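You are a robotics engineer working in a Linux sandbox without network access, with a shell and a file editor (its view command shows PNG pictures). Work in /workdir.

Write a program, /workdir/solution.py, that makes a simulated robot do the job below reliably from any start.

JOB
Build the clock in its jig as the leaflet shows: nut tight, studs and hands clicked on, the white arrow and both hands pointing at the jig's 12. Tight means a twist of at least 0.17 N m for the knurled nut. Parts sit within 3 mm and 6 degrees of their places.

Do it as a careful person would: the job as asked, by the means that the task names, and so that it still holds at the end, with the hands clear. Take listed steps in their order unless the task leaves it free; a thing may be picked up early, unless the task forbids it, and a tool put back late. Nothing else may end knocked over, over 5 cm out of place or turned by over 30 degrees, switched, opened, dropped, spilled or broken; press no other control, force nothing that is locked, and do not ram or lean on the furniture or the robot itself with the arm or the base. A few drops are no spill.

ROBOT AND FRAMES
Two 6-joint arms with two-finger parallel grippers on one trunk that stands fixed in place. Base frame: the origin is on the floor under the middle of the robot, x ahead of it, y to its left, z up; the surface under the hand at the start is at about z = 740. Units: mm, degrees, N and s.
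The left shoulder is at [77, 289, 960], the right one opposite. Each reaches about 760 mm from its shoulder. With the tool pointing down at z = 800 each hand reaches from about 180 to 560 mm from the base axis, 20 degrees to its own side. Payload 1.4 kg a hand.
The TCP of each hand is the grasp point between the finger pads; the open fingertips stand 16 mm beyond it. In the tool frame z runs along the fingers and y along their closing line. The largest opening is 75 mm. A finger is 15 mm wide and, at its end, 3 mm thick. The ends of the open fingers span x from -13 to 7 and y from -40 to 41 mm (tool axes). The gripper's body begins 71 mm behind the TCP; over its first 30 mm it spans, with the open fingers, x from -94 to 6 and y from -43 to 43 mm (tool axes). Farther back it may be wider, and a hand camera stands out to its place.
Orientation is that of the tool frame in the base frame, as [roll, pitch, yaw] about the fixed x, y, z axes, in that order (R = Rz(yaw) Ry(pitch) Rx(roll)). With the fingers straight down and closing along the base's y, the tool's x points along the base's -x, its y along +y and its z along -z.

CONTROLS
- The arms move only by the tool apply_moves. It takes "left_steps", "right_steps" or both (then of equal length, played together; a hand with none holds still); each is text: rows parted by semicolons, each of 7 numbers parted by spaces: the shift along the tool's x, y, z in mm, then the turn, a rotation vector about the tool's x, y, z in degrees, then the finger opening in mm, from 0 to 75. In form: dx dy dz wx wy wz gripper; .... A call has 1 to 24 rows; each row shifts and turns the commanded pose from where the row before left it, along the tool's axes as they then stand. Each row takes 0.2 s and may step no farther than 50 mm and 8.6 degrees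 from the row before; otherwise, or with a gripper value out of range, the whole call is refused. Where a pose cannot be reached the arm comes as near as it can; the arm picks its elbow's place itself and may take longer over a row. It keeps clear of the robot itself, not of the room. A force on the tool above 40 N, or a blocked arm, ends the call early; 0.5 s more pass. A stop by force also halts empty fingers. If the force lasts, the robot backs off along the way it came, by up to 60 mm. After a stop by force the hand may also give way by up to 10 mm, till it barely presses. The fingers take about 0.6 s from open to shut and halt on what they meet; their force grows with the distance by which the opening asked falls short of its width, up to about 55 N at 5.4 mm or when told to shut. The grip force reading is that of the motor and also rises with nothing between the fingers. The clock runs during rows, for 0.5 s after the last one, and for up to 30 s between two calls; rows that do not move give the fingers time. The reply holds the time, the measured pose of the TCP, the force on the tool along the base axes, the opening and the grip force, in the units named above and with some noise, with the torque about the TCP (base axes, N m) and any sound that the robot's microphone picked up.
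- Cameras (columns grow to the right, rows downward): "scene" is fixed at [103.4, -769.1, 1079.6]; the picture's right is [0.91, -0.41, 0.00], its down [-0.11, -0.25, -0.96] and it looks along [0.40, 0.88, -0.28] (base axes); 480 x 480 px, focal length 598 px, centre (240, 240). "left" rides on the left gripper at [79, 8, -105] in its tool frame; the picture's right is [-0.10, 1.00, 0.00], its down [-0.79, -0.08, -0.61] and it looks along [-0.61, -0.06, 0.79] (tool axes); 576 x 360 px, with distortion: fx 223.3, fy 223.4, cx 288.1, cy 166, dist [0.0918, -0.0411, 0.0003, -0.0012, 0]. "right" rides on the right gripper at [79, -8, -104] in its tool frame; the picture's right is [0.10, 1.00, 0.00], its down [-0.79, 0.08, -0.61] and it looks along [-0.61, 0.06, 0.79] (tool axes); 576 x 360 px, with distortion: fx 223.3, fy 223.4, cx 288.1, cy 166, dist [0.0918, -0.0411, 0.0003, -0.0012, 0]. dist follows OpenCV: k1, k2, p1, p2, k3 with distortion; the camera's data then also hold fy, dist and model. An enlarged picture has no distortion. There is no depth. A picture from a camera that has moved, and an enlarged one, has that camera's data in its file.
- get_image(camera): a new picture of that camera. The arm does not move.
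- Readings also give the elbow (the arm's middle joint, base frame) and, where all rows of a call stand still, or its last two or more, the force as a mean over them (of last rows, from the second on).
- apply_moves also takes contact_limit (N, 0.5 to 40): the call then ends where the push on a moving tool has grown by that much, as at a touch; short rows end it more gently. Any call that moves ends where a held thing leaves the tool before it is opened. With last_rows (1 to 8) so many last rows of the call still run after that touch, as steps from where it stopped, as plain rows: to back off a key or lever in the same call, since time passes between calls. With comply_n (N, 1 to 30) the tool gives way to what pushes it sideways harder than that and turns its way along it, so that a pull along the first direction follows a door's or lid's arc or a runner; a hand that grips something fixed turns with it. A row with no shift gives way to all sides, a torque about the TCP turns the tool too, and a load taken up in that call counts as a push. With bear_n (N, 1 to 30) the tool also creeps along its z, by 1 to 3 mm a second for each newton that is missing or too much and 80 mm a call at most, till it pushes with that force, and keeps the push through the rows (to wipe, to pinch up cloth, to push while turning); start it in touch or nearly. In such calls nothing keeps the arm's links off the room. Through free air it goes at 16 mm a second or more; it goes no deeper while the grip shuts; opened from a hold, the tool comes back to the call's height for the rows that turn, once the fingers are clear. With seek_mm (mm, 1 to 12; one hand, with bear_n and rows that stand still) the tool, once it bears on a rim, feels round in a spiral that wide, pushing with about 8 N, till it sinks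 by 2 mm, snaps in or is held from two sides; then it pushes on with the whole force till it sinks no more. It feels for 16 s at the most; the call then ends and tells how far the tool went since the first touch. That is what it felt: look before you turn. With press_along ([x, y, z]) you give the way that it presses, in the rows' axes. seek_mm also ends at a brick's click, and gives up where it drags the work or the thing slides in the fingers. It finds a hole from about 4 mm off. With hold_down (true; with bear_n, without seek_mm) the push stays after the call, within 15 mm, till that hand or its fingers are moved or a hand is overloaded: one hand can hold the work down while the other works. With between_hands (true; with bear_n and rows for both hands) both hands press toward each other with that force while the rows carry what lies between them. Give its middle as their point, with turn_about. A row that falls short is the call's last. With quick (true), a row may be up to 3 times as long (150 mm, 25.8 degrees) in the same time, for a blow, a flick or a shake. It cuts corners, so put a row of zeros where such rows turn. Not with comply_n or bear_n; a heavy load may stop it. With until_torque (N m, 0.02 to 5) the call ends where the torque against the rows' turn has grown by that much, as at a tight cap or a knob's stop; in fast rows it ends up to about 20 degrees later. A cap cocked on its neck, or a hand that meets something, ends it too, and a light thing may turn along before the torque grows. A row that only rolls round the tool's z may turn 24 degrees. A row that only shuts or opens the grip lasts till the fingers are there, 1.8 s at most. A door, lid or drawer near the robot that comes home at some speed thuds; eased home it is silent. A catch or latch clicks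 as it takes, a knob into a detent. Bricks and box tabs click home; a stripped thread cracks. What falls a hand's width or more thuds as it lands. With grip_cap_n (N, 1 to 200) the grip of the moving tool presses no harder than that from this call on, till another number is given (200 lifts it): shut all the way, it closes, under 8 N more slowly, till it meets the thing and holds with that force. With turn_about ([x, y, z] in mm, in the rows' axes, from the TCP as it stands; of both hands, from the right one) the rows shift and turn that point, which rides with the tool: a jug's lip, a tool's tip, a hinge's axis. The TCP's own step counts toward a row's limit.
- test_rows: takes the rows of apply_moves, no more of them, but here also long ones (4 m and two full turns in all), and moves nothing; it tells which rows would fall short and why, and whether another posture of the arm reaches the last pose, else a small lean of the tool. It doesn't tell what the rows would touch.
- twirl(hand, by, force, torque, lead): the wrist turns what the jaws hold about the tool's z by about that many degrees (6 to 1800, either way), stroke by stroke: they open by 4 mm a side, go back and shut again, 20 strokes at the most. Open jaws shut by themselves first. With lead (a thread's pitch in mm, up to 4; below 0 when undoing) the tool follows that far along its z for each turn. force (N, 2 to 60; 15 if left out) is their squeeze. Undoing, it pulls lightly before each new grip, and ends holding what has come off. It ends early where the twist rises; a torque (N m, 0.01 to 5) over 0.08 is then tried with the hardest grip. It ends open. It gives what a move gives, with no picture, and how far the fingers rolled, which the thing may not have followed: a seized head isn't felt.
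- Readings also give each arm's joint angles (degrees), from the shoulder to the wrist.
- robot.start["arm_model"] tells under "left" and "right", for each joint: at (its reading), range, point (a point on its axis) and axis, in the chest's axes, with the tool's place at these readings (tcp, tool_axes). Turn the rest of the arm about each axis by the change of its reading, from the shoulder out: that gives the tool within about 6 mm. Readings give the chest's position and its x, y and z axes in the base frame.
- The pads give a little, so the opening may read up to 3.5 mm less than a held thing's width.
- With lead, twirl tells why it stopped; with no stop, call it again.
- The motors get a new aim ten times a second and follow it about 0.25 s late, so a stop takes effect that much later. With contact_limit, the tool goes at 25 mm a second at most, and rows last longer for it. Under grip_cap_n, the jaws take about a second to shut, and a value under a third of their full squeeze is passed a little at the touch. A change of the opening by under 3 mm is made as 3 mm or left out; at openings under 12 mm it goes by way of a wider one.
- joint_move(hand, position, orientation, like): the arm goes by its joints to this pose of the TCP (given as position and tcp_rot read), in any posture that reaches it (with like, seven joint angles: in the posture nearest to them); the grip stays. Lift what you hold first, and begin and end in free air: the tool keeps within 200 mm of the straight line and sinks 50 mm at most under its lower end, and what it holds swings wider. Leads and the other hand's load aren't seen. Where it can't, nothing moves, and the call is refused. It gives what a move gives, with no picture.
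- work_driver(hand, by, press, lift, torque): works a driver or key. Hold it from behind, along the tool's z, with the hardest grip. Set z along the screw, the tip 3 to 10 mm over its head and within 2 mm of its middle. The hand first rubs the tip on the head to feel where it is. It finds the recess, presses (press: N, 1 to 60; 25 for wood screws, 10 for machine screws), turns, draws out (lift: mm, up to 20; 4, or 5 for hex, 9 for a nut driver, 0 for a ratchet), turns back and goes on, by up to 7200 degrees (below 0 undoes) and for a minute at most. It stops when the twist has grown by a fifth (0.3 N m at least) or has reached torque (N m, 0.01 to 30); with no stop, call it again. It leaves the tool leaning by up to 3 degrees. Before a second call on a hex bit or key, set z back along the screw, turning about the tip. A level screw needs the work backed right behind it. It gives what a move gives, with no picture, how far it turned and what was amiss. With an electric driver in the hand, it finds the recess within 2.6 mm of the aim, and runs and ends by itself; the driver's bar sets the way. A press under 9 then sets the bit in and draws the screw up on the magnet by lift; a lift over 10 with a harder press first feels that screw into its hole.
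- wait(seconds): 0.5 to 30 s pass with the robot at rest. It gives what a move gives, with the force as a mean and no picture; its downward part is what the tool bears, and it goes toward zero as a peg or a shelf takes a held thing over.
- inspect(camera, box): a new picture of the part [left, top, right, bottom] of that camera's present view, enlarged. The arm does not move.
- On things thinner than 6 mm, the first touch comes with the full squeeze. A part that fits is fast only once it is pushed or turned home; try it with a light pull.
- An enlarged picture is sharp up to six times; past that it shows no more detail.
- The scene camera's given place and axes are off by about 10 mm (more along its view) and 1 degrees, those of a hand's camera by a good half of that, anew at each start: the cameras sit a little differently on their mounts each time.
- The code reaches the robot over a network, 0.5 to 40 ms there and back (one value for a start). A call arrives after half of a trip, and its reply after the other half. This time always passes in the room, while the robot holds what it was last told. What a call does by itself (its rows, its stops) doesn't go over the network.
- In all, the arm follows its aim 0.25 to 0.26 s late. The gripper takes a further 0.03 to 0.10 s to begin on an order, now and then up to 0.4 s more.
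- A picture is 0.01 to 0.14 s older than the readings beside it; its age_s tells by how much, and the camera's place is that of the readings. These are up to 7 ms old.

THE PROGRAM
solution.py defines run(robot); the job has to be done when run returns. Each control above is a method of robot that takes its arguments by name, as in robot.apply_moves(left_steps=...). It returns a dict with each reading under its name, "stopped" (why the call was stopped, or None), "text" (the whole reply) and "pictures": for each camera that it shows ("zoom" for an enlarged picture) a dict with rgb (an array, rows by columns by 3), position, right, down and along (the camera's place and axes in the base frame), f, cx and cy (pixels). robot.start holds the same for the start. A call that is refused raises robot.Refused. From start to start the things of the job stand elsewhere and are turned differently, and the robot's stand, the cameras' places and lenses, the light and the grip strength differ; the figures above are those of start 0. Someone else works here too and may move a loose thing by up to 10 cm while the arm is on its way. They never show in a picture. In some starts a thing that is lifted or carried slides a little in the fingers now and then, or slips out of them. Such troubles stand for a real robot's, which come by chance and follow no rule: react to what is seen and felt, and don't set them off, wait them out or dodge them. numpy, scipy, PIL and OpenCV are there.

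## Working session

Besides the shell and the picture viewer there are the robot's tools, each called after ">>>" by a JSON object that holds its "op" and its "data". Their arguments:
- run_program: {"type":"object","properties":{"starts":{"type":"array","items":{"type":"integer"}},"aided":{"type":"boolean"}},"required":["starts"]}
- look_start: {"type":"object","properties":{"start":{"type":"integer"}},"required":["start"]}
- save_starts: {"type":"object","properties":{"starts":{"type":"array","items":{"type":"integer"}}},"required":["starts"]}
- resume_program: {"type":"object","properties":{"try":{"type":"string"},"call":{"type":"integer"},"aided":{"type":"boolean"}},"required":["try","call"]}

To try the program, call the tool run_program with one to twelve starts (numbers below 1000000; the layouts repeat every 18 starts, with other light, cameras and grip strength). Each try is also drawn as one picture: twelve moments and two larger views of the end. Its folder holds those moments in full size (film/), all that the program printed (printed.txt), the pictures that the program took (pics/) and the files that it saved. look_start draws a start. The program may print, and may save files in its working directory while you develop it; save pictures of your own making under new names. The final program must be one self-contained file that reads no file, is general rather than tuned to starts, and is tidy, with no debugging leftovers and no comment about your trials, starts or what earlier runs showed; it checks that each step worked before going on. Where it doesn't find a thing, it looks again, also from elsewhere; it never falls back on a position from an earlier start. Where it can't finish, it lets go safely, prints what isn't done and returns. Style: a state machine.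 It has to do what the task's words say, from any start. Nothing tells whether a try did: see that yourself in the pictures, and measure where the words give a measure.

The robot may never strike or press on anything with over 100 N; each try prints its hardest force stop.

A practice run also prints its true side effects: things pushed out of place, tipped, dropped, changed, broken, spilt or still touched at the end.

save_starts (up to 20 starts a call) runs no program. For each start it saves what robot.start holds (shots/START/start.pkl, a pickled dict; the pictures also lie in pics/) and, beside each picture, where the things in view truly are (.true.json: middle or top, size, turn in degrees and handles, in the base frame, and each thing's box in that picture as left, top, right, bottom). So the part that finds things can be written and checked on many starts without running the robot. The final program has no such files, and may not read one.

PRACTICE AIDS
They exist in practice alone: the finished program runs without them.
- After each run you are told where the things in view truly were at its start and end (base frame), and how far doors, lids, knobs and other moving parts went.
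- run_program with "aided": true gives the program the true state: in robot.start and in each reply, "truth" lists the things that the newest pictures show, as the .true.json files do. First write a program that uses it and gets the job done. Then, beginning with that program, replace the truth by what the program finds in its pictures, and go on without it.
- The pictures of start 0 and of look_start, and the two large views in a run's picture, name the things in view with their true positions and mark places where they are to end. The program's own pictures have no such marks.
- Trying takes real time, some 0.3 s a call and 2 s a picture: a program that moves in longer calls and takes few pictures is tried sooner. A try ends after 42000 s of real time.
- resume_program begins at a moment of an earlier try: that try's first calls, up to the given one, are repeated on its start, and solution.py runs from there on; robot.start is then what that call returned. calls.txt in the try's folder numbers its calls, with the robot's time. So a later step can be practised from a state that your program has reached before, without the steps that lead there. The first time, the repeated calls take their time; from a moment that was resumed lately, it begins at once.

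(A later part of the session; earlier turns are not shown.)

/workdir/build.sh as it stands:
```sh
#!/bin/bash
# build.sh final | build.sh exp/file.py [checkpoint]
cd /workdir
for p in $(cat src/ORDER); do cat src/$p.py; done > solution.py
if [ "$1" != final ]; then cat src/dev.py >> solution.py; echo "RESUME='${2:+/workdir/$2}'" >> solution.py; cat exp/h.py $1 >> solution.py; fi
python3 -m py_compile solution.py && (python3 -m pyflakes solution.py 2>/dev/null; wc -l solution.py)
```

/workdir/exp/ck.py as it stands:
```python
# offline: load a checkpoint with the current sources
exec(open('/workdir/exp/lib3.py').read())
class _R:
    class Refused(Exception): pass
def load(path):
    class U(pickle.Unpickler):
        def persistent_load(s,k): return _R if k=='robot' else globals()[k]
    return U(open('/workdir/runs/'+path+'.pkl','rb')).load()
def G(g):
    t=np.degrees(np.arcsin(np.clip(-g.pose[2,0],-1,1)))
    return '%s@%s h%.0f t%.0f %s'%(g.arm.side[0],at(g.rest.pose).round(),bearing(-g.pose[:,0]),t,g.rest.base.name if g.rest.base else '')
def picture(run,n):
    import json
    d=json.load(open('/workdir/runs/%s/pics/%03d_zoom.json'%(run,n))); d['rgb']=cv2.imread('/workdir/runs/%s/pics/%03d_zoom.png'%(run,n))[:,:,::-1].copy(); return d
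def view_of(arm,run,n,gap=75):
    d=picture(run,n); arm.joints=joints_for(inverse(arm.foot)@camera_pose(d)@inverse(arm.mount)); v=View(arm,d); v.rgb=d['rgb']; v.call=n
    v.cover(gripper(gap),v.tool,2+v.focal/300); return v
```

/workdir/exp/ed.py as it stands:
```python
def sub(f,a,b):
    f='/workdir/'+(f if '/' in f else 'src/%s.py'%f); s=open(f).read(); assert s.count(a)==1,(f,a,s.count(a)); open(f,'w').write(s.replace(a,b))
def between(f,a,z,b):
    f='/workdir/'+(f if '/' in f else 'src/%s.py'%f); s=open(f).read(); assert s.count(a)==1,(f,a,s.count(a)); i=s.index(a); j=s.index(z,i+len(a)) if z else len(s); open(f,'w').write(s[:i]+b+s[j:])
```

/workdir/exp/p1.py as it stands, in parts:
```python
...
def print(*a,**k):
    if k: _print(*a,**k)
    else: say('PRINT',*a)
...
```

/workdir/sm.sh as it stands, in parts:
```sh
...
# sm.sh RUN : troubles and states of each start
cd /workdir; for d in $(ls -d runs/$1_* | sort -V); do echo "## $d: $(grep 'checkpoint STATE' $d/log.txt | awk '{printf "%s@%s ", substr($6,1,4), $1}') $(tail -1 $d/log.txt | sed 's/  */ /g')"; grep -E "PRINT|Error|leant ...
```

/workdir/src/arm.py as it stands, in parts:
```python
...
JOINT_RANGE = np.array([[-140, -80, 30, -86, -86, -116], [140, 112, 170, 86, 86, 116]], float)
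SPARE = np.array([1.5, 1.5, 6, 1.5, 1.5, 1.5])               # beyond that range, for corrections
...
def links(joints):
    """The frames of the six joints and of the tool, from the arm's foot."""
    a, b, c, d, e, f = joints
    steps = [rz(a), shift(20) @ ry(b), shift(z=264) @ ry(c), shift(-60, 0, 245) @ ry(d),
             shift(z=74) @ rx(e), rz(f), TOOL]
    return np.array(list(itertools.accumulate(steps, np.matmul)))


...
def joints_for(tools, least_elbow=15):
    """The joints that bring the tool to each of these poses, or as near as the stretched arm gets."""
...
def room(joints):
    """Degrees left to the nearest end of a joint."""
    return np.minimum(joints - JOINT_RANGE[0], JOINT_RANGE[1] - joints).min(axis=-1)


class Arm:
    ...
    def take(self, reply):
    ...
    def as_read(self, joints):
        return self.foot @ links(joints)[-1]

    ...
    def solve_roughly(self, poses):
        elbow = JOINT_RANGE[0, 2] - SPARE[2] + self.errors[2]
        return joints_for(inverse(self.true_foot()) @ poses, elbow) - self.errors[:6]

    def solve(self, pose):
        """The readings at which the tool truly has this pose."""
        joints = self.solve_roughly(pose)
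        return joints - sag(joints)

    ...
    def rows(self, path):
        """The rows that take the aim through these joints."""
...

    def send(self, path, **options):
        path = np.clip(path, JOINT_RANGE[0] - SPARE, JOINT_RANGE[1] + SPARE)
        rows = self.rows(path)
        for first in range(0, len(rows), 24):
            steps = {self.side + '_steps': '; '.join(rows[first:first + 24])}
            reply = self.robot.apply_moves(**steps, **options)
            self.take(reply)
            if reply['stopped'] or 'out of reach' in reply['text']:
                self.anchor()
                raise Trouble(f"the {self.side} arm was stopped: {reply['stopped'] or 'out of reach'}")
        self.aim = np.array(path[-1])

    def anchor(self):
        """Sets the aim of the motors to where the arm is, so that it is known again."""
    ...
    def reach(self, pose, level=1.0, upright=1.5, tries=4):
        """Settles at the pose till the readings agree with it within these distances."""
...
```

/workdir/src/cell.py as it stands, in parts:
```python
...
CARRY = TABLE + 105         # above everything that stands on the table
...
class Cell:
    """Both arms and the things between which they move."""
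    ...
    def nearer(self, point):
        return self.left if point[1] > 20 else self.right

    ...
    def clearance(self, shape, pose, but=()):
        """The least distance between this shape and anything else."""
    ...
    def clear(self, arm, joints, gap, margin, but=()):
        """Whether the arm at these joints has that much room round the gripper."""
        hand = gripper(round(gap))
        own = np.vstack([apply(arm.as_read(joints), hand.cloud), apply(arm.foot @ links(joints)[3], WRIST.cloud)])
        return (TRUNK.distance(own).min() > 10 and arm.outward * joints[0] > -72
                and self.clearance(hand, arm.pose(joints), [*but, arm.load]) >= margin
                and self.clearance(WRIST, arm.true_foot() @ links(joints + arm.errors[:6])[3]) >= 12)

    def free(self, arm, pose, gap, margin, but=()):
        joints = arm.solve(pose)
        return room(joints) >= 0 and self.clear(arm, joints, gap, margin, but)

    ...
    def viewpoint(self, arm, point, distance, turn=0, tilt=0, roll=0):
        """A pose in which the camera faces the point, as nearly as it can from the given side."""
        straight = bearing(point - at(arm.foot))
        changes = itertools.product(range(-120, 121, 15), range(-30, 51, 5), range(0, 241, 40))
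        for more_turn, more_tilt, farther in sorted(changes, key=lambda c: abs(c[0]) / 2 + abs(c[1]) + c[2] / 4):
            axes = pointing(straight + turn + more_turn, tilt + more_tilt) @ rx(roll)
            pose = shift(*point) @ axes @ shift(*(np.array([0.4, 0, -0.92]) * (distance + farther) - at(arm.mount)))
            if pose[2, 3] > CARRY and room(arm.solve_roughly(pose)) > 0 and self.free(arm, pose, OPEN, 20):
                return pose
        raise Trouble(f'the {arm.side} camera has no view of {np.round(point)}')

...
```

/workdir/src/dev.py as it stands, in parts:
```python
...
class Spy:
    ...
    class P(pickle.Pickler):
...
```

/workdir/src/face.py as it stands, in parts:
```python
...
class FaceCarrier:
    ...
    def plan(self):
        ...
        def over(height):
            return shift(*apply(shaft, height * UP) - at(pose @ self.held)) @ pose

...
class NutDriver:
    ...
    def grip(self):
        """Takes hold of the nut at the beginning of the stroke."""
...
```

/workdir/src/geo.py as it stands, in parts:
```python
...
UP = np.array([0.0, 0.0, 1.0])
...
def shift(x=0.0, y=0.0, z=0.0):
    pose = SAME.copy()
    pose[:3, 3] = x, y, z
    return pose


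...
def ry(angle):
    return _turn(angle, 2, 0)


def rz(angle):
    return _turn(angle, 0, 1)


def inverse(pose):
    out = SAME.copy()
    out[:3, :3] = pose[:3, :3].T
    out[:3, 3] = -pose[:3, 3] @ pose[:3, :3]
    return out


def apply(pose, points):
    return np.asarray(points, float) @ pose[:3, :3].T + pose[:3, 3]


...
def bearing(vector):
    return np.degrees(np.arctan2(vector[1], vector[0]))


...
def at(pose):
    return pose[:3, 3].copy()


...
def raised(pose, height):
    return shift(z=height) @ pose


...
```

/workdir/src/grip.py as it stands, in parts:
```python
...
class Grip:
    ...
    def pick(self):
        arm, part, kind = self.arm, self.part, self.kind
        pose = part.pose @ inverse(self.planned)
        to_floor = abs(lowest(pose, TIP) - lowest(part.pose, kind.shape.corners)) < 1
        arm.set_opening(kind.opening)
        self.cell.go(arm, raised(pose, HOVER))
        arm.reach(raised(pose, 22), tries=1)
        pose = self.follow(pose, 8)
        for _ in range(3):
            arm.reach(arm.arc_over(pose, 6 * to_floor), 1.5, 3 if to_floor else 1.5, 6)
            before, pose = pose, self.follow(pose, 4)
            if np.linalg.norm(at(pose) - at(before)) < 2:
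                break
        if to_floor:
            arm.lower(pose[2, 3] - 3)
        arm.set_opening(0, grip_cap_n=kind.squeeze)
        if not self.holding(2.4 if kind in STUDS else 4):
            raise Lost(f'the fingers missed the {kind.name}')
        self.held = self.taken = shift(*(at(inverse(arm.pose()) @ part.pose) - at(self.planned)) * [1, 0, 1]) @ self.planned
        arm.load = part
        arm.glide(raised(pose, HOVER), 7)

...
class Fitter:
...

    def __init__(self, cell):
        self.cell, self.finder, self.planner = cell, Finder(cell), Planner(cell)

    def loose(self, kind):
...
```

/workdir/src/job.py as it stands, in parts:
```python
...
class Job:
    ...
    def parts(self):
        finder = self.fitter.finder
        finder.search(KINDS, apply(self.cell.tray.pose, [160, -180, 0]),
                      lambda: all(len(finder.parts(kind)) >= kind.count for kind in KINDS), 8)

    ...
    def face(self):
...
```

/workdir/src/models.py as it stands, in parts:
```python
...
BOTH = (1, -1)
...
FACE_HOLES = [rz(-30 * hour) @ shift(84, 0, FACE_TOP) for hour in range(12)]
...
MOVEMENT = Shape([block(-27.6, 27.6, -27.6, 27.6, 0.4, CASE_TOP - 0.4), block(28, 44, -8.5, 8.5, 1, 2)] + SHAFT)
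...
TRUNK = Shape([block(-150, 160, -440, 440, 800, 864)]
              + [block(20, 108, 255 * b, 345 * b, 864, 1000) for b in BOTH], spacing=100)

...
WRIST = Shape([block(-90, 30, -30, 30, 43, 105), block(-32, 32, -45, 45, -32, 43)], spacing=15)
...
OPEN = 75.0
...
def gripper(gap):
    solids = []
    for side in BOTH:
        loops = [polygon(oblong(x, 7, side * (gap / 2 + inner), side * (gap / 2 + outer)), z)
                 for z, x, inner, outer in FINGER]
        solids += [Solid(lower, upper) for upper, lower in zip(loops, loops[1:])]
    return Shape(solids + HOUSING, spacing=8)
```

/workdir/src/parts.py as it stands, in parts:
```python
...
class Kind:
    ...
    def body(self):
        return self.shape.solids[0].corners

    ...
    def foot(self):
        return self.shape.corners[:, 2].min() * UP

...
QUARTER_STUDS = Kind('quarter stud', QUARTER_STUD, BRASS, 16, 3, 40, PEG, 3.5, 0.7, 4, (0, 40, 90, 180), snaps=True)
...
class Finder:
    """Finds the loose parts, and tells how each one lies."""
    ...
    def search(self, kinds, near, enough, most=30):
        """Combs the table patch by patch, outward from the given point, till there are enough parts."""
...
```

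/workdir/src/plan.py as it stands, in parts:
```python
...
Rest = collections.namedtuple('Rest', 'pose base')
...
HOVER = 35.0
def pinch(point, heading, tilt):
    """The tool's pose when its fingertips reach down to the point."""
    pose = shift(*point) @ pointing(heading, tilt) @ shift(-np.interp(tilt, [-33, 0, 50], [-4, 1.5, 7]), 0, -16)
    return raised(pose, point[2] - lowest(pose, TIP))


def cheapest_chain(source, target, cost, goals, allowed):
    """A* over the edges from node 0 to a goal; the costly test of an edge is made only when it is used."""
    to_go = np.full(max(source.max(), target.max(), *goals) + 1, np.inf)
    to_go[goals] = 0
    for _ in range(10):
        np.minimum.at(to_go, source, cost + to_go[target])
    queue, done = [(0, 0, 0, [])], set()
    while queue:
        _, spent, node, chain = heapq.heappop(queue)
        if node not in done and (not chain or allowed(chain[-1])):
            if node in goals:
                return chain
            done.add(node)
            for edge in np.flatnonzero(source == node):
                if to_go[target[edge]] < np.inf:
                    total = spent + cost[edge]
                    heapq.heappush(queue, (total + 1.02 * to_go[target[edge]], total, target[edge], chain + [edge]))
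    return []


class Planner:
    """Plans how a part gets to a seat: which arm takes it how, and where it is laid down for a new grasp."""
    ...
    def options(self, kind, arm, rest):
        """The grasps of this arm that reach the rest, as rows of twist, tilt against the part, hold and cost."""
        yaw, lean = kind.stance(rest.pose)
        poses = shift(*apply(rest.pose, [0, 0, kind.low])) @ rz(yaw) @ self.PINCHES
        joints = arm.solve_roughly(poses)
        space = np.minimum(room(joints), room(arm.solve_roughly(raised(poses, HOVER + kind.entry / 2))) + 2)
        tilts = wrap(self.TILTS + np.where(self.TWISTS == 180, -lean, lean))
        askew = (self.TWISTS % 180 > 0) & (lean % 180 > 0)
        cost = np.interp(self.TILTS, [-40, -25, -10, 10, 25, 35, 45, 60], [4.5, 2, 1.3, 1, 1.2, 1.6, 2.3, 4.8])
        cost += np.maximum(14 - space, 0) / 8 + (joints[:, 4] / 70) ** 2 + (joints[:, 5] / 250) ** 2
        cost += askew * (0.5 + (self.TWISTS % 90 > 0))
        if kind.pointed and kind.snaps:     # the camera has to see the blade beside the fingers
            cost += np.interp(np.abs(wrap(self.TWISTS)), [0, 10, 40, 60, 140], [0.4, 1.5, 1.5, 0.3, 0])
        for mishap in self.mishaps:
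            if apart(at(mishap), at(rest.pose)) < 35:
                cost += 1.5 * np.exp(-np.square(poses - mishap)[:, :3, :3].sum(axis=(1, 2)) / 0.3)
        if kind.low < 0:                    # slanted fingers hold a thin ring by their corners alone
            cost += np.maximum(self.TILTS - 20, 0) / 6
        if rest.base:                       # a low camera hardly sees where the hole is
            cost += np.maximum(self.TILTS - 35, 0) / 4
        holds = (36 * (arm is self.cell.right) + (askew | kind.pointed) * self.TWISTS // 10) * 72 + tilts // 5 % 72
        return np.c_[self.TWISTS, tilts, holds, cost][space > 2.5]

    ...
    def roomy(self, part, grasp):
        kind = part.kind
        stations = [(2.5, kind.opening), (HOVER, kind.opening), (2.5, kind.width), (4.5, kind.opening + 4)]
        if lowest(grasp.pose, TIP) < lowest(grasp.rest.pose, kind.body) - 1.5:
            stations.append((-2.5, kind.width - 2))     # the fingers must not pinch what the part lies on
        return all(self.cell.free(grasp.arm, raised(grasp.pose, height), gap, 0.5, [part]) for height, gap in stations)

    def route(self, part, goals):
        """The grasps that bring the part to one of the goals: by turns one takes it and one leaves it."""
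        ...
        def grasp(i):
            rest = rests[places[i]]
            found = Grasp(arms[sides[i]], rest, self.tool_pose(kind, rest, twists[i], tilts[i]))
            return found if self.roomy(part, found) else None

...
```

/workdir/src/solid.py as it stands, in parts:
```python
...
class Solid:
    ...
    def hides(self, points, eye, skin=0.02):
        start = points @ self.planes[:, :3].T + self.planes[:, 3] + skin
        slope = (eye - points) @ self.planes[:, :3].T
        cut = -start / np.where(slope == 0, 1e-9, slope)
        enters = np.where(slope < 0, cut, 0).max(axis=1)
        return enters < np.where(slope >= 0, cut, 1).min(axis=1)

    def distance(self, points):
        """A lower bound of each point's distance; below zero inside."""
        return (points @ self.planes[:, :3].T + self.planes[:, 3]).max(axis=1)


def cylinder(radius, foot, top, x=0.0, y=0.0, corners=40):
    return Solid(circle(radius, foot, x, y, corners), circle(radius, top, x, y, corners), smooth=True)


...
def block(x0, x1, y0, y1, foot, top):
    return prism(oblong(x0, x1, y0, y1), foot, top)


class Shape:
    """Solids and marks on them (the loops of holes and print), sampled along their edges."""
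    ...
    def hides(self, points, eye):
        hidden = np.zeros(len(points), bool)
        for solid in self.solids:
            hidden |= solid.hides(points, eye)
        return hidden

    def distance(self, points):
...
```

>>> {"op": "run_program", "data": {"starts": [13]}}

```text
start 13: the program ran to its end; ended at 9 s after 173 calls; force stops 0; side effects: none; picture: runs/060_start13/film.png
truly, at the start (base frame, mm): clock jig middle [419.0, 174.0, 764.0], turned 176.0 degrees; clock movement middle [411.0, -9.0, 773.0], turned -158.0 degrees; rubber gasket middle [303.0, -260.0, 759.0], turned -90.0 degrees; poured clock face middle [359.0, 504.0, 782.0], turned -75.0 degrees; brass washer middle [238.0, -260.0, 758.0], turned -90.0 degrees; knurled nut middle [426.0, -143.0, 754.0], turned 20.0 degrees; quarter stud middle [173.0, -74.0, 748.0], turned 154.0 degrees; hour stud middle [265.0, -116.0, 759.0], turned -90.0 degrees; hour stud middle [360.0, -162.0, 755.0], turned -13.0 degrees; quarter stud middle [167.0, -232.0, 748.0], turned 111.0 degrees; hour stud middle [315.0, -2.0, 746.0], turned -114.0 degrees; hour stud middle [221.0, -116.0, 759.0], turned -90.0 degrees; quarter stud middle [265.0, -160.0, 759.0], turned -90.0 degrees; hour stud middle [309.0, -204.0, 759.0], turned -90.0 degrees; hour stud middle [235.0, 65.0, 746.0], turned 4.0 degrees; quarter stud middle [333.0, -112.0, 757.0], turned 80.0 degrees
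truly, at the end (base frame, mm): clock jig middle [419.0, 174.0, 764.0], turned 176.0 degrees; clock movement middle [411.0, -9.0, 773.0], turned -158.0 degrees; rubber gasket middle [303.0, -260.0, 759.0], turned -90.0 degrees; poured clock face middle [359.0, 504.0, 782.0], turned -75.0 degrees; brass washer middle [238.0, -260.0, 758.0], turned -90.0 degrees; knurled nut middle [426.0, -143.0, 754.0], turned 20.0 degrees; quarter stud middle [173.0, -74.0, 748.0], turned 154.0 degrees; hour stud middle [265.0, -116.0, 759.0], turned -90.0 degrees; hour stud middle [360.0, -162.0, 755.0], turned -13.0 degrees; quarter stud middle [167.0, -232.0, 748.0], turned 111.0 degrees; hour stud middle [315.0, -2.0, 746.0], turned -114.0 degrees; hour stud middle [221.0, -116.0, 759.0], turned -90.0 degrees; quarter stud middle [265.0, -160.0, 759.0], turned -90.0 degrees; hour stud middle [309.0, -204.0, 759.0], turned -90.0 degrees; hour stud middle [235.0, 65.0, 746.0], turned 4.0 degrees; quarter stud middle [333.0, -112.0, 757.0], turned 80.0 degrees
-232 748 0 0 x 193 model -3.0 [  91.  -26. -132.] [ 104. -258.  896.] True
-232 748 0 -5 x 178 model -3.0 [  91.  -26. -132.] [ 100. -258.  904.] True
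-232 748 0 -10 x 161 model -3.0 [  83.  -26. -132.] [ 104. -258.  909.] True
-232 748 0 -15 x 157 model -3.0 [ 83. -26. -98.] [ 105. -258.  881.] True
-232 748 0 -20 x 154 model -3.0 [ 99. -26. -98.] [  99. -258.  890.] True
-232 748 0 -25 x 151 model -3.0 [106. -26. -98.] [ 101. -258.  898.] True
-232 748 0 -30 x 147 model -2.7 [110. -26. -98.] [ 105. -258.  904.] True
-232 748 0 -40 x 136 model 5.4 [  7. -39. -42.] [ 165. -271.  800.] True
-232 742 0 -5 x 180 model -3.0 [  91.  -26. -132.] [ 103. -258.  898.] True
-232 742 0 -10 x 164 model -3.0 [ 83. -26. -98.] [ 102. -258.  869.] True
-232 742 0 -15 x 156 model -3.0 [ 83. -26. -98.] [ 104. -258.  875.] True
-232 742 0 -20 x 152 model -3.0 [ 91. -26. -98.] [ 104. -258.  882.] True
-232 742 0 -30 x 143 model -3.0 [106. -26. -98.] [ 105. -258.  896.] True
-232 736 0 -20 x 149 model -3.0 [ 91. -26. -98.] [ 101. -258.  876.] True
-232 783 0 -20 x 166 model -3.0 [106. -26. -98.] [ 104. -258.  928.] True
-232 783 0 0 x 174 model -3.0 [  72.  -26. -132.] [ 103. -258.  931.] True
-232 810 0 -20 x 169 model -3.0 [ 110.  -26. -102.] [ 104. -258.  960.] True
-74 748 0 -20 x 155 model 3.1 [  7. -31. -32.] [ 163. -105.  797.] True
-74 748 15 -20 x 162 model 1.8 [  7.  34. -36.] [162. -39. 800.] True
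-74 748 30 -20 x 169 model -0.8 [  7.  42. -46.] [159. -31. 810.] True
-74 748 45 -20 x 178 model -2.1 [  7.  42. -46.] [158. -35. 810.] True
-74 748 60 -20 x 189 model -1.2 [  7.  42. -46.] [159. -42. 810.] True
-74 748 -15 -20 x 162 model 1.8 [  7. -34. -36.] [ 162. -109.  800.] True
-74 748 -30 -20 x 170 model 0.2 [  7. -42. -46.] [ 160. -117.  810.] True
```

```bash
cd /workdir
cat > exp/v4.py <<'E'
def run(robot):
    cell=Cell(robot); arm=cell.right
    arm.anchor(); arm.opening=30
    p=pinch((190,-150,800),0,-15)
    def go(xs):
        path=[joints_for(inverse(arm.foot)@shift(x)@p) for x in xs]
        r=robot.apply_moves(right_steps='; '.join(arm.rows(path))); arm.take(r); arm.aim=path[-1]
        print(xs,(np.array(r['right_position'])-at(p)).round(1),[l for l in r['text'].split('\n') if 'reach' in l or 'command' in l],r['stopped'])
    cell.go(arm,shift(30)@p)
    go([10,0,0]); go([-10,0,10,0,0]); go([-10,-20,-30,-40,-30,-20,-10,0,10,0,0]); go([10,0,0])
    arm.anchor(); go([20,10,0,0]); go([-10,-20,-30,-40]); go([-30,-20,-10,0,10,0,0])
    arm.anchor(); go([20,10,0,0]); go([-10,-20,-24]); go([-20,-10,0,10,0,0])
E
./build.sh exp/v4.py
```

```text
2310 solution.py
```

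>>> {"op": "run_program", "data": {"starts": [13]}}

```text
start 13: the program ran to its end; ended at 24 s after 17 calls; force stops 0; side effects: none; picture: runs/061_start13/film.png
truly, at the start (base frame, mm): clock jig middle [419.0, 174.0, 764.0], turned 176.0 degrees; clock movement middle [411.0, -9.0, 773.0], turned -158.0 degrees; rubber gasket middle [303.0, -260.0, 759.0], turned -90.0 degrees; poured clock face middle [359.0, 504.0, 782.0], turned -75.0 degrees; brass washer middle [238.0, -260.0, 758.0], turned -90.0 degrees; knurled nut middle [426.0, -143.0, 754.0], turned 20.0 degrees; quarter stud middle [173.0, -74.0, 748.0], turned 154.0 degrees; hour stud middle [265.0, -116.0, 759.0], turned -90.0 degrees; hour stud middle [360.0, -162.0, 755.0], turned -13.0 degrees; quarter stud middle [167.0, -232.0, 748.0], turned 111.0 degrees; hour stud middle [315.0, -2.0, 746.0], turned -114.0 degrees; hour stud middle [221.0, -116.0, 759.0], turned -90.0 degrees; quarter stud middle [265.0, -160.0, 759.0], turned -90.0 degrees; hour stud middle [309.0, -204.0, 759.0], turned -90.0 degrees; hour stud middle [235.0, 65.0, 746.0], turned 4.0 degrees; quarter stud middle [333.0, -112.0, 757.0], turned 80.0 degrees
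truly, at the end (base frame, mm): clock jig middle [419.0, 174.0, 764.0], turned 176.0 degrees; clock movement middle [411.0, -9.0, 773.0], turned -158.0 degrees; rubber gasket middle [303.0, -260.0, 759.0], turned -90.0 degrees; poured clock face middle [359.0, 504.0, 782.0], turned -75.0 degrees; brass washer middle [238.0, -260.0, 758.0], turned -90.0 degrees; knurled nut middle [426.0, -143.0, 754.0], turned 20.0 degrees; quarter stud middle [173.0, -74.0, 748.0], turned 154.0 degrees; hour stud middle [265.0, -116.0, 759.0], turned -90.0 degrees; hour stud middle [360.0, -162.0, 755.0], turned -13.0 degrees; quarter stud middle [167.0, -232.0, 748.0], turned 111.0 degrees; hour stud middle [315.0, -2.0, 746.0], turned -114.0 degrees; hour stud middle [221.0, -116.0, 759.0], turned -90.0 degrees; quarter stud middle [265.0, -160.0, 759.0], turned -90.0 degrees; hour stud middle [309.0, -204.0, 759.0], turned -90.0 degrees; hour stud middle [235.0, 65.0, 746.0], turned 4.0 degrees; quarter stud middle [333.0, -112.0, 757.0], turned 80.0 degrees
[10, 0, 0] [-0.4 -3.  -1. ] [] None
[-10, 0, 10, 0, 0] [ 2.  -1.3 -0.5] [] None
[-10, -20, -30, -40, -30, -20, -10, 0, 10, 0, 0] [-17.3  -2.8  -1.3] ["right hand out of reach, approached as far as the arm can: row 3 (row 3: the arm would meet the robot's body; short by 10.0 mm and 0.0 degrees)"] None
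[10, 0, 0] [-17.3  -2.1  -0.8] [] None
[20, 10, 0, 0] [ 0.4 -1.9 -1.8] [] None
[-10, -20, -30, -40] [-17.1  -2.7  -1.3] ["right hand out of reach, approached as far as the arm can: row 3 (row 3: the arm would meet the robot's body; short by 10.0 mm and 0.0 degrees)"] None
[-30, -20, -10, 0, 10, 0, 0] [24.3  1.  -0.3] [] None
[20, 10, 0, 0] [ 0.5 -2.1 -1.2] [] None
[-10, -20, -24] [-17.6  -2.6  -0.8] ["right hand out of reach, approached as far as the arm can: row 3 (row 3: the arm would meet the robot's body; short by 4.0 mm and 0.0 degrees)"] None
[-20, -10, 0, 10, 0, 0] [ 6.9 -0.5 -1. ] [] None
```

```bash
cd /workdir; grep -n "HOVER" src/*.py | cut -c1-140; sed -n 1,96p src/solid.py | grep -n -A9 -E "def (distance|hides)" | cut -c1-140; cat > /tmp/p.py <<'E'
exec(open('/workdir/exp/ck.py').read())
import re
D=pickle.load(open('runs/056_start8/probe.pkl','rb')); foot=shift(60,300,960)
T2=Shape([block(-150, 160, -440, 440, 800, 864)]+[cylinder(48,864,1000,60,300*b,12) for b in BOTH],spacing=100)
R=[]
for a,b,gap,txt in D:
    m=re.search(r"row 2.*body.*short by ([\d.]+) mm",txt)
    if m and 'row 1' not in txt:
        p=shift(float(m[1]))@b; q=joints_for(inverse(foot)@p)
        own=np.vstack([apply(p,gripper(30).cloud),apply(foot@links(q)[3],WRIST.cloud)])
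        R.append((T2.distance(own).min(),TRUNK.distance(own).min(),*own[T2.distance(own).argmin()]))
R=np.array(sorted(R)); print(len(R)); print(R[-12:].round(1)); t=time.time(); [T2.distance(own) for _ in range(100)]; print(len(own),(time.time()-t)*10,'ms')
E
python3 /tmp/p.py
```

```text
src/face.py:246:        cell.go(arm, raised(middle, HOVER))
src/face.py:253:        arm.glide(raised(arm.pose(), HOVER), 7)
src/grip.py:65:        self.cell.go(arm, raised(pose, HOVER))
src/grip.py:80:        arm.glide(raised(pose, HOVER), 7)
src/grip.py:99:        self.cell.go(self.arm, raised(grasp.pose, HOVER))
src/grip.py:201:        self.arm.glide(raised(self.arm.pose(), HOVER), 7)
src/grip.py:207:        self.cell.go(arm, raised(base.pose @ hold, HOVER))
src/grip.py:313:                take.arm.glide(raised(take.arm.pose(), HOVER), 7)
src/job.py:56:                arm.glide(raised(arm.pose(), HOVER))
src/plan.py:8:HOVER = 35.0
src/plan.py:84:        space = np.minimum(room(joints), room(arm.solve_roughly(raised(poses, HOVER + kind.entry / 2))) + 2)
src/plan.py:116:        stations = [(2.5, kind.opening), (HOVER, kind.opening), (2.5, kind.width), (4.5, kind.opening + 4)]
31:    def hides(self, points, eye, skin=0.02):
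32-        start = points @ self.planes[:, :3].T + self.planes[:, 3] + skin
33-        slope = (eye - points) @ self.planes[:, :3].T
34-        cut = -start / np.where(slope == 0, 1e-9, slope)
35-        enters = np.where(slope < 0, cut, 0).max(axis=1)
36-        return enters < np.where(slope >= 0, cut, 1).min(axis=1)
37-
38:    def distance(self, points):
39-        """A lower bound of each point's distance; below zero inside."""
40-        return (points @ self.planes[:, :3].T + self.planes[:, 3]).max(axis=1)
41-
42-
43-def cylinder(radius, foot, top, x=0.0, y=0.0, corners=40):
44-    return Solid(circle(radius, foot, x, y, corners), circle(radius, top, x, y, corners), smooth=True)
45-
46-
47-def prism(corners, foot, top):
--
89:    def hides(self, points, eye):
90-        hidden = np.zeros(len(points), bool)
91-        for solid in self.solids:
92-            hidden |= solid.hides(points, eye)
93-        return hidden
94-
95:    def distance(self, points):
96-        return np.min([solid.distance(points) for solid in self.solids], axis=0)
216
[[   8.1   -5.5   97.3  260.3  943.4]
 [  10.6    8.1  117.6  305.2  909.7]
 [  10.8    0.7  115.7  287.2 1007.3]
 [  11.7   -3.6  107.   264.9  954.5]
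 [  13.7   13.    90.6  246.  1013. ]
 [  14.2   11.8   81.9  243.2 1005.9]
 [  14.5   11.7  119.7  312.2  985. ]
 [  17.9   10.2  105.8  342.7 1017.9]
 [  18.1   10.4  126.1  302.4  968.6]
 [  18.6    1.   121.4  370.2  882.6]
 [  18.8    0.8  137.8  359.2  882.8]
 [  19.1   18.9   97.1  249.7 1019.1]]
910 0.15514373779296875 ms
```

```bash
cd /workdir && cat > /tmp/e1.py <<'E'
exec(open('/workdir/exp/ed.py').read())
sub('src/models.py',"[block(20, 108, 255 * b, 345 * b, 864, 1000) for b in BOTH]","[cylinder(60, 864, 1025, 60, 300 * b, 16) for b in BOTH]")
sub('src/arm.py',"""    def send(self, path, **options):
        path = np.clip(path, JOINT_RANGE[0] - SPARE, JOINT_RANGE[1] + SPARE)
""",'''    def trunk_room(self, joints, gap):
        own = [apply(self.as_read(joints), gripper(round(gap)).cloud), apply(self.foot @ links(joints)[3], WRIST.cloud)]
        return TRUNK.distance(np.vstack(own)).min()

    def off_trunk(self, joints):
        """These joints, or else near ones that the robot does not refuse for coming too close to its trunk."""
        room_at = functools.partial(self.trunk_room, gap=max(self.gap, self.opening))
        for _ in range(10):
            if room_at(joints) > 5.5:
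                break
            tool = links(joints)[-1]
            joints = max(joints_for(shift(2) @ tool), joints_for(raised(tool, 2)), key=room_at)
        return joints

    def send(self, path, **options):
        path = np.clip([self.off_trunk(joints) for joints in path], JOINT_RANGE[0] - SPARE, JOINT_RANGE[1] + SPARE)
''')
between('src/cell.py',"        hand = gripper(round(gap))\n","                and self.clearance(WRIST",'''        return (arm.trunk_room(joints, gap) > 7 and arm.outward * joints[0] > -72
                and self.clearance(gripper(round(gap)), arm.pose(joints), [*but, arm.load]) >= margin
''')
sub('src/cell.py',"""            if pose[2, 3] > CARRY and room(arm.solve_roughly(pose)) > 0 and self.free(arm, pose, OPEN, 20):
""","""            if (pose[2, 3] > CARRY and room(arm.solve_roughly(pose)) > 0
                    and not TRUNK.hides(nearer, at(pose @ arm.mount)).any() and self.free(arm, pose, OPEN, 20)):
""")
sub('src/cell.py',"""        straight = bearing(point - at(arm.foot))
""","""        straight, nearer = bearing(point - at(arm.foot)), np.array([[max(point[0] - 80, 155), *point[1:]]])
""")
sub('src/plan.py',"""def cheapest_chain(""",'''def over(pose, height=HOVER):
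    """The tool's pose that high over this one; next to the trunk it also lies farther out, along the pads."""
    out = np.array([1, 0, 0]) - pose[:3, 1] * pose[0, 1]
    return shift(*height * (UP + out * np.interp(pose[0, 3], [190, 230], [1.3, 0]))) @ pose


def cheapest_chain(''')
sub('src/plan.py',"self.cell.free(grasp.arm, raised(grasp.pose, height), gap","self.cell.free(grasp.arm, over(grasp.pose, height), gap")
sub('src/plan.py',"""        cost += askew * (0.5""","""        cost += np.max([np.maximum(16 - TRUNK.distance(poses[:, :3] @ corner), 0) for corner in self.CORNERS], 0) / 3
        cost += askew * (0.5""")
sub('src/plan.py',"""
    def __init__(self, cell):
        self.cell, self.mishaps""","""    CORNERS = [(x, y * b, z, 1) for x, y, z in ((7, 35, -36), (110, 26, -98), (-95, 43, -46)) for b in BOTH]

    def __init__(self, cell):
        self.cell, self.mishaps""")
import re
s=open('src/grip.py').read()
s=re.sub(r"raised\((.*?), HOVER\)",r"over(\1)",s).replace("arm.reach(raised(pose, 22), tries=1)","arm.reach(over(pose, 22), tries=1)")
open('src/grip.py','w').write(s)
sub('src/job.py',"raised(arm.pose(), HOVER)","over(arm.pose())")
E
python3 /tmp/e1.py; grep -n "over(" src/grip.py | cut -c1-120; sed -i 's/^T2=.*/T2=TRUNK/' /tmp/p.py; python3 /tmp/p.py | tail -6; python3 exp/v3.py quarter 057_start13;  python3 - <<'E'
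exec(open('/workdir/exp/ck.py').read())
run='057_start13'
n=[l.split()[0] for l in open('runs/%s/log.txt'%run) if 'STATE MOVEMENT' in l][0]
j=load(run+'/ck_'+n); c=j.cell; P_=Planner(c); c.face.pose=raised(c.jig.pose,42)
c.things=[t for t in c.things if t.name not in('gasket','washer','movement','nut')]
p=Finder(c).parts(QUARTER_STUDS)[2]
for pose in (shift(170,-234,745),shift(165,-234,745),shift(170,-234,748)@ry(90),shift(170,-234,748)@rz(90)@ry(90),shift(170,-234,750)@ry(180),shift(170,-300,745),shift(170,0,745)):
  p.pose=pose; print(P(pose),' > '.join(G(g) for g in P_.route(p,[Rest(c.face.pose@FACE_HOLES[h],c.face) for h in (0,3,6,9)])))
for pt,a in (((170,-234,750),(210,0,10)),((170,-234,750),(210,-50,15)),((224,-321,740),(330,0,-10)),((224,-121,740),(330,50,5)),((224,80,740),(330,-50,5))):
  t=time.time(); arm=c.nearer(pt); v=c.viewpoint(arm,np.array(pt,float),*a); print(at(v).round(),at(v@arm.mount).round(),arm.solve(v).round(),round(time.time()-t,2))
E
```

```text
65:        self.cell.go(arm, over(pose))
66:        arm.reach(over(pose, 22), tries=1)
69:            arm.reach(arm.arc_over(pose, 6 * to_floor), 1.5, 3 if to_floor else 1.5, 6)
80:        arm.glide(over(pose), 7)
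99:        self.cell.go(self.arm, over(grasp.pose))
102:        self.arm.reach(self.arm.arc_over(pose, 8), 2, 3, 2)
152:        arm.reach(arm.arc_over(raised(goal, kind.entry - lead), 7 + lead), 0.8, 3, 2)
201:        self.arm.glide(over(self.arm.pose()), 7)
207:        self.cell.go(arm, over(base.pose @ hold))
313:                take.arm.glide(over(take.arm.pose()), 7)
 [  5.1   5.1 165.1 335.  854. ]
 [  5.6   5.6 165.6 314.7 852.1]
 [  6.2   6.2 105.6 347.8 967.2]
 [  6.2   6.2 107.6 346.  976.3]
 [  6.4   6.4 126.1 302.4 968.6]]
910 0.14987945556640625 ms
057_start13 tray [ 269. -141.  740.] 0
   quarter stud [ 337. -114.  754.]   0 0.6s L(-58,10)>L(-4,10)face
   quarter stud [ 268. -163.  757.]   0 0.5s L(-59,10)>L(-24,10)face
   quarter stud [177. -77. 745.]   0 0.5s L(0,-10)>L(15,-10)face
[ 170. -234.  745.] y0 l0.0 r@[ 170. -234.  745.] h-10 t-25  > r@[419.  98. 788.] h156 t-25 face
[ 165. -234.  745.] y0 l0.0 r@[ 165. -234.  745.] h-0 t-25  > r@[419.  98. 788.] h156 t-25 face
[ 170. -234.  748.] y0 l90.0 r@[ 170. -234.  748.] h-10 t-15  > r@[380. -75. 757.] h140 t-10  > l@[380. -75. 757.] h-30 t50  > l@[341. 188. 788.] h-94 t-40 face
[ 170. -234.  748.] y90 l90.0 r@[ 170. -234.  748.] h-10 t-20  > r@[380. -75. 757.] h50 t-10  > l@[380. -75. 757.] h-30 t50  > l@[341. 188. 788.] h-94 t-40 face
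[ 170. -234.  750.] y180 l180.0 r@[ 170. -234.  750.] h-10 t-20  > r@[380. -75. 757.] h-30 t50  > r@[380. -75. 757.] h-30 t-5  > r@[380. -75. 757.] h150 t-5  > l@[380. -75. 757.] h-30 t50  > l@[341. 188. 788.] h-94 t-40 face
[ 170. -300.  745.] y0 l0.0 r@[ 170. -300.  745.] h-0 t-30  > r@[419.  98. 788.] h156 t-30 face
[170.   0. 745.] y0 l0.0 l@[170.   0. 745.] h-0 t-15  > l@[341. 188. 788.] h-14 t-15 faceTraceback (most recent call last):
  File "<stdin>", line 10, in <module>
  File "<string>", line 990, in viewpoint
Trouble: the right camera has no view of [ 170. -234.  750.]
```

```bash
cd /workdir && sed -i 's/cylinder(60, 864, 1025/cylinder(61.5, 864, 1025/' src/models.py && sed -i 's/range(-30, 51, 5), range(0, 241, 40)/range(-55, 51, 5), range(0, 241, 40)/' src/cell.py && python3 - <<'E'
exec(open('/workdir/exp/ck.py').read())
run='057_start13'
n=[l.split()[0] for l in open('runs/%s/log.txt'%run) if 'STATE MOVEMENT' in l][0]
j=load(run+'/ck_'+n); c=j.cell
for pt,a in (((170,-234,750),(210,0,10)),((170,-234,750),(210,-50,15)),((165,-300,750),(210,0,10)),((140,-100,750),(210,0,10)),((170,-74,750),(210,0,10)),((224,-321,740),(330,0,-10)),((224,-321,740),(330,50,5)),((224,-121,740),(330,50,5)),((224,80,740),(330,-50,5)),((224,280,740),(330,-50,5))):
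  t=time.time(); arm=c.nearer(pt); v=c.viewpoint(arm,np.array(pt,float),*a); print(pt,at(v).round(),at(v@arm.mount).round(),arm.solve(v).round(),round(time.time()-t,2))
E
cat exp/p1.py | grep -n "press_again\|vacant"
```

```text
(170, -234, 750) [ 205. -204.  869.] [ 194. -219.  999.] [ 32.  25. 114.  73.  -2.   6.] 0.04
(170, -234, 750) [ 215. -241.  869.] [ 197. -243.  999.] [  4.  20. 121.  69. -12.  25.] 0.03
(165, -300, 750) [ 210. -292.  869.] [ 193. -300.  999.] [  1.  21. 121.  71.  -1.   6.] 0.03
(140, -100, 750) [ 158. -162.  903.] [ 203. -248.  993.] [ 57. -20. 137.  59. -10. -51.] 0.02
(170, -74, 750) [ 167. -139.  903.] [ 181. -234.  993.] [ 57. -14. 133.  55.  -7. -31.] 0.01
(224, -321, 740) [ 243. -316.  945.] [ 204. -318. 1070.] [ -6.  11. 108.  84.  -1.   7.] 0.0
(224, -321, 740) [ 219. -315.  946.] [ 188. -354. 1067.] [ 10.  -3. 121.  78.   7. -26.] 0.01
(224, -121, 740) [ 226. -191.  934.] [ 245. -278. 1031.] [ 39. -12. 125.  66.  -6. -53.] 0.0
(224, 80, 740) [233. 149. 933.] [ 260.  234. 1031.] [-48.  -7. 121.  63.   4.  58.] 0.0
(224, 280, 740) [201. 327. 939.] [ 183.  406. 1044.] [ -6. -27. 135.  72.  -1.  69.] 0.0
```

```bash
cd /workdir && ./build.sh exp/p1.py && cat exp/STOP exp/SKIP; df -h /workdir | tail -1; du -sh runs
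```

```text
2387 solution.py
NONE
/dev/vda        252G   12G   70G  15% /
11G	runs
```

>>> {"op": "run_program", "data": {"starts": [13,9,15,16]}}

```text
start 13: the program ran to its end; ended at 2303 s after 1742 calls; force stops 0; side effects: none; picture: runs/062_start13/film.png
truly, at the start (base frame, mm): clock jig middle [419.0, 174.0, 764.0], turned 176.0 degrees; clock movement middle [411.0, -9.0, 773.0], turned -158.0 degrees; rubber gasket middle [303.0, -260.0, 759.0], turned -90.0 degrees; poured clock face middle [359.0, 504.0, 782.0], turned -75.0 degrees; brass washer middle [238.0, -260.0, 758.0], turned -90.0 degrees; knurled nut middle [426.0, -143.0, 754.0], turned 20.0 degrees; quarter stud middle [173.0, -74.0, 748.0], turned 154.0 degrees; hour stud middle [265.0, -116.0, 759.0], turned -90.0 degrees; hour stud middle [360.0, -162.0, 755.0], turned -13.0 degrees; quarter stud middle [167.0, -232.0, 748.0], turned 111.0 degrees; hour stud middle [315.0, -2.0, 746.0], turned -114.0 degrees; hour stud middle [221.0, -116.0, 759.0], turned -90.0 degrees; quarter stud middle [265.0, -160.0, 759.0], turned -90.0 degrees; hour stud middle [309.0, -204.0, 759.0], turned -90.0 degrees; hour stud middle [235.0, 65.0, 746.0], turned 4.0 degrees; quarter stud middle [333.0, -112.0, 757.0], turned 80.0 degrees
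truly, at the end (base frame, mm): clock jig middle [419.0, 174.0, 764.0], turned 176.0 degrees; clock movement middle [419.0, 176.0, 790.0], turned 177.0 degrees; rubber gasket middle [419.0, 184.0, 780.0], turned -32.0 degrees; poured clock face middle [421.0, 184.0, 785.0], turned 176.0 degrees; brass washer middle [420.0, 184.0, 789.0], turned -104.0 degrees; knurled nut middle [420.0, 184.0, 795.0], turned 35.0 degrees; quarter stud middle [504.0, 178.0, 790.0], turned 60.0 degrees; hour stud middle [457.0, 109.0, 790.0], turned -53.0 degrees; hour stud middle [384.0, 260.0, 790.0], turned 40.0 degrees; quarter stud middle [337.0, 191.0, 790.0], turned -45.0 degrees; hour stud middle [468.0, 254.0, 790.0], turned 164.0 degrees; hour stud middle [345.0, 148.0, 790.0], turned -31.0 degrees; quarter stud middle [414.0, 100.0, 790.0], turned -47.0 degrees; hour stud middle [373.0, 115.0, 790.0], turned -54.0 degrees; hour stud middle [496.0, 221.0, 790.0], turned 78.0 degrees; quarter stud middle [427.0, 268.0, 790.0], turned 127.0 degrees

start 9: the program ran to its end; ended at 2634 s after 1786 calls; force stops 0; side effects: none; picture: runs/062_start9/film.png
truly, at the start (base frame, mm): clock jig middle [525.0, 245.0, 764.0], turned -54.0 degrees; clock movement middle [662.0, -6.0, 774.0], turned 99.0 degrees; rubber gasket middle [453.0, -160.0, 759.0], turned -90.0 degrees; poured clock face middle [515.0, 573.0, 782.0], turned -66.0 degrees; brass washer middle [388.0, -160.0, 758.0], turned -90.0 degrees; knurled nut middle [573.0, -56.0, 754.0], turned -42.0 degrees; quarter stud middle [322.0, 50.0, 748.0], turned 104.0 degrees; hour stud middle [415.0, -16.0, 759.0], turned -90.0 degrees; hour stud middle [504.0, -66.0, 755.0], turned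 178.0 degrees; quarter stud middle [311.0, -87.0, 748.0], turned -147.0 degrees; hour stud middle [509.0, 75.0, 746.0], turned -61.0 degrees; hour stud middle [334.0, -1.0, 746.0], turned -148.0 degrees; quarter stud middle [415.0, -60.0, 759.0], turned -90.0 degrees; hour stud middle [459.0, -104.0, 759.0], turned -90.0 degrees; hour stud middle [430.0, 73.0, 746.0], turned -58.0 degrees; quarter stud middle [508.0, -24.0, 757.0], turned -134.0 degrees
truly, at the end (base frame, mm): clock jig middle [445.0, 277.0, 764.0], turned -58.0 degrees; clock movement middle [442.0, 276.0, 790.0], turned -58.0 degrees; rubber gasket middle [436.0, 272.0, 780.0], turned -14.0 degrees; poured clock face middle [436.0, 273.0, 785.0], turned -55.0 degrees; brass washer middle [436.0, 272.0, 789.0], turned -34.0 degrees; knurled nut middle [436.0, 272.0, 795.0], turned -29.0 degrees; quarter stud middle [484.0, 204.0, 790.0], turned 139.0 degrees; hour stud middle [444.0, 189.0, 790.0], turned -64.0 degrees; hour stud middle [520.0, 280.0, 790.0], turned 140.0 degrees; quarter stud middle [388.0, 341.0, 790.0], turned -36.0 degrees; hour stud middle [471.0, 349.0, 790.0], turned -50.0 degrees; hour stud middle [428.0, 356.0, 790.0], turned 48.0 degrees; quarter stud middle [367.0, 224.0, 790.0], turned -96.0 degrees; hour stud middle [352.0, 265.0, 790.0], turned -57.0 degrees; hour stud middle [512.0, 237.0, 790.0], turned 162.0 degrees; quarter stud middle [505.0, 321.0, 790.0], turned -96.0 degrees

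start 15: the program ran to its end; ended at 2186 s after 1431 calls; force stops 0; side effects: none; picture: runs/062_start15/film.png
truly, at the start (base frame, mm): clock jig middle [468.0, 290.0, 764.0], turned -90.0 degrees; clock movement middle [284.0, 325.0, 768.0], turned -142.0 degrees; rubber gasket middle [359.0, -106.0, 759.0], turned -92.0 degrees; poured clock face middle [441.0, 564.0, 782.0], turned -72.0 degrees; brass washer middle [294.0, -104.0, 758.0], turned -92.0 degrees; knurled nut middle [477.0, -19.0, 754.0], turned 39.0 degrees; quarter stud middle [259.0, 145.0, 748.0], turned -82.0 degrees; hour stud middle [326.0, 39.0, 759.0], turned -92.0 degrees; hour stud middle [422.0, -12.0, 755.0], turned 71.0 degrees; quarter stud middle [279.0, -48.0, 759.0], turned -92.0 degrees; hour stud middle [366.0, 122.0, 746.0], turned 9.0 degrees; hour stud middle [244.0, 26.0, 746.0], turned -171.0 degrees; quarter stud middle [324.0, -5.0, 759.0], turned -92.0 degrees; hour stud middle [392.0, -46.0, 755.0], turned 110.0 degrees; hour stud middle [287.0, 216.0, 746.0], turned 29.0 degrees; quarter stud middle [370.0, 37.0, 759.0], turned -92.0 degrees
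truly, at the end (base frame, mm): clock jig middle [468.0, 290.0, 764.0], turned -90.0 degrees; clock movement middle [465.0, 290.0, 790.0], turned -90.0 degrees; rubber gasket middle [457.0, 290.0, 780.0], turned -61.0 degrees; poured clock face middle [457.0, 291.0, 785.0], turned -88.0 degrees; brass washer middle [458.0, 291.0, 789.0], turned 81.0 degrees; knurled nut middle [457.0, 290.0, 795.0], turned 73.0 degrees; quarter stud middle [541.0, 293.0, 790.0], turned 2.0 degrees; hour stud middle [529.0, 335.0, 790.0], turned -49.0 degrees; hour stud middle [386.0, 247.0, 790.0], turned -65.0 degrees; quarter stud middle [455.0, 375.0, 790.0], turned -16.0 degrees; hour stud middle [497.0, 365.0, 790.0], turned -34.0 degrees; hour stud middle [244.0, 26.0, 746.0], turned -171.0 degrees; quarter stud middle [460.0, 207.0, 790.0], turned -65.0 degrees; hour stud middle [413.0, 362.0, 790.0], turned 134.0 degrees; hour stud middle [502.0, 219.0, 790.0], turned -90.0 degrees; quarter stud middle [373.0, 288.0, 790.0], turned -60.0 degrees

start 16: the program ran to its end; ended at 541 s after 677 calls; force stops 0; side effects: none; picture: runs/062_start16/film.png
truly, at the start (base frame, mm): clock jig middle [471.0, 57.0, 764.0], turned 180.0 degrees; clock movement middle [358.0, -423.0, 768.0], turned -74.0 degrees; rubber gasket middle [403.0, -310.0, 759.0], turned -90.0 degrees; poured clock face middle [456.0, 415.0, 782.0], turned -55.0 degrees; brass washer middle [338.0, -310.0, 758.0], turned -90.0 degrees; knurled nut middle [573.0, -209.0, 754.0], turned 103.0 degrees; quarter stud middle [306.0, -41.0, 748.0], turned -27.0 degrees; hour stud middle [365.0, -166.0, 759.0], turned -90.0 degrees; hour stud middle [409.0, -210.0, 759.0],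 turned -90.0 degrees; quarter stud middle [264.0, -233.0, 748.0], turned -67.0 degrees; hour stud middle [434.0, -91.0, 755.0], turned 141.0 degrees; hour stud middle [278.0, -122.0, 746.0], turned 166.0 degrees; quarter stud middle [365.0, -210.0, 759.0], turned -90.0 degrees; hour stud middle [409.0, -254.0, 759.0], turned -90.0 degrees; hour stud middle [316.0, 116.0, 746.0], turned -145.0 degrees; quarter stud middle [409.0, -166.0, 759.0], turned -90.0 degrees
truly, at the end (base frame, mm): clock jig middle [471.0, 57.0, 764.0], turned -180.0 degrees; clock movement middle [470.0, 60.0, 790.0], turned -180.0 degrees; rubber gasket middle [470.0, 68.0, 780.0], turned -51.0 degrees; poured clock face middle [456.0, 415.0, 782.0], turned -55.0 degrees; brass washer middle [338.0, -310.0, 758.0], turned -90.0 degrees; knurled nut middle [573.0, -209.0, 754.0], turned 103.0 degrees; quarter stud middle [306.0, -41.0, 748.0], turned -27.0 degrees; hour stud middle [365.0, -166.0, 759.0], turned -90.0 degrees; hour stud middle [409.0, -210.0, 759.0], turned -90.0 degrees; quarter stud middle [264.0, -233.0, 748.0], turned -67.0 degrees; hour stud middle [434.0, -91.0, 755.0], turned 141.0 degrees; hour stud middle [278.0, -122.0, 746.0], turned 166.0 degrees; quarter stud middle [365.0, -210.0, 759.0], turned -90.0 degrees; hour stud middle [409.0, -254.0, 759.0], turned -90.0 degrees; hour stud middle [316.0, 116.0, 746.0], turned -145.0 degrees; quarter stud middle [409.0, -166.0, 759.0], turned -90.0 degrees
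```

```bash
cd /workdir; for s in 13 9 15 16; do echo "== $s"; grep -E "PRINT|Traceback|Error|END" runs/062_start$s/log.txt | sed 's/  */ /g' | cut -c1-150; done; python3 exp/t1.py 062 | tail -20 | cut -c1-200
```

```text
== 13
 657 966 PRINT Trying again: the quarter stud has moved.
 668 983 PRINT Trying again: the quarter stud has moved.
 679 1000 PRINT Trying again: the quarter stud has moved.
1207 1944 PRINT Trying again: the fingers missed the hour stud.
1404 2096 PRINT HOUR_STUDS: no loose hour stud is to be seen.
1734 2291 PRINT HOUR_STUDS: no loose hour stud is to be seen.
1742 2303 PRINT Not done: not all hour studs are clicked on; the hour hand is not clicked on; the minute hand is not clicked on; the finished clock ha
1742 2303 END real 2511 cpu 200
== 9
 239 207 PRINT Trying again: the left arm was stopped: stopped in row 4 (left hand): the held thing left the tool; the commanded pose is now the measu
 298 313 PRINT Trying again: the jig is not where it was.
 306 334 PRINT MOVEMENT: the jig is not where it was.
1786 2634 PRINT The clock is built.
1786 2634 END real 2597 cpu 189
== 15
1269 1996 PRINT HOUR_STUDS: no grasp brings a hour stud to its place.
1423 2172 PRINT HOUR_STUDS: no grasp brings a hour stud to its place.
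1431 2186 PRINT Not done: not all hour studs are clicked on; the hour hand is not clicked on; the minute hand is not clicked on; the finished clock ha
1431 2186 END real 2244 cpu 240
== 16
 391 396 PRINT FACE: no grasp brings the face to the jig.
 669 531 PRINT FACE: no grasp brings the face to the jig.
 677 541 PRINT Not done: the face is not on the shaft; the arrow does not point at the jig's 12; the washer is not on the shaft; the nut is not on the
 677 541 END real 575 cpu 124
('hand', 'face', 2) 1 1
('stud', 'face', 0) 1 1 1 1 1 1 1 1 1 1 1
('stud', 'face', 2) 1 1 3 1 1 1 1 1 1 1 2 1 1 3 2 1 1 1 1 1 1 1 1
('stud', 'tray', 0) 1 1 1
```

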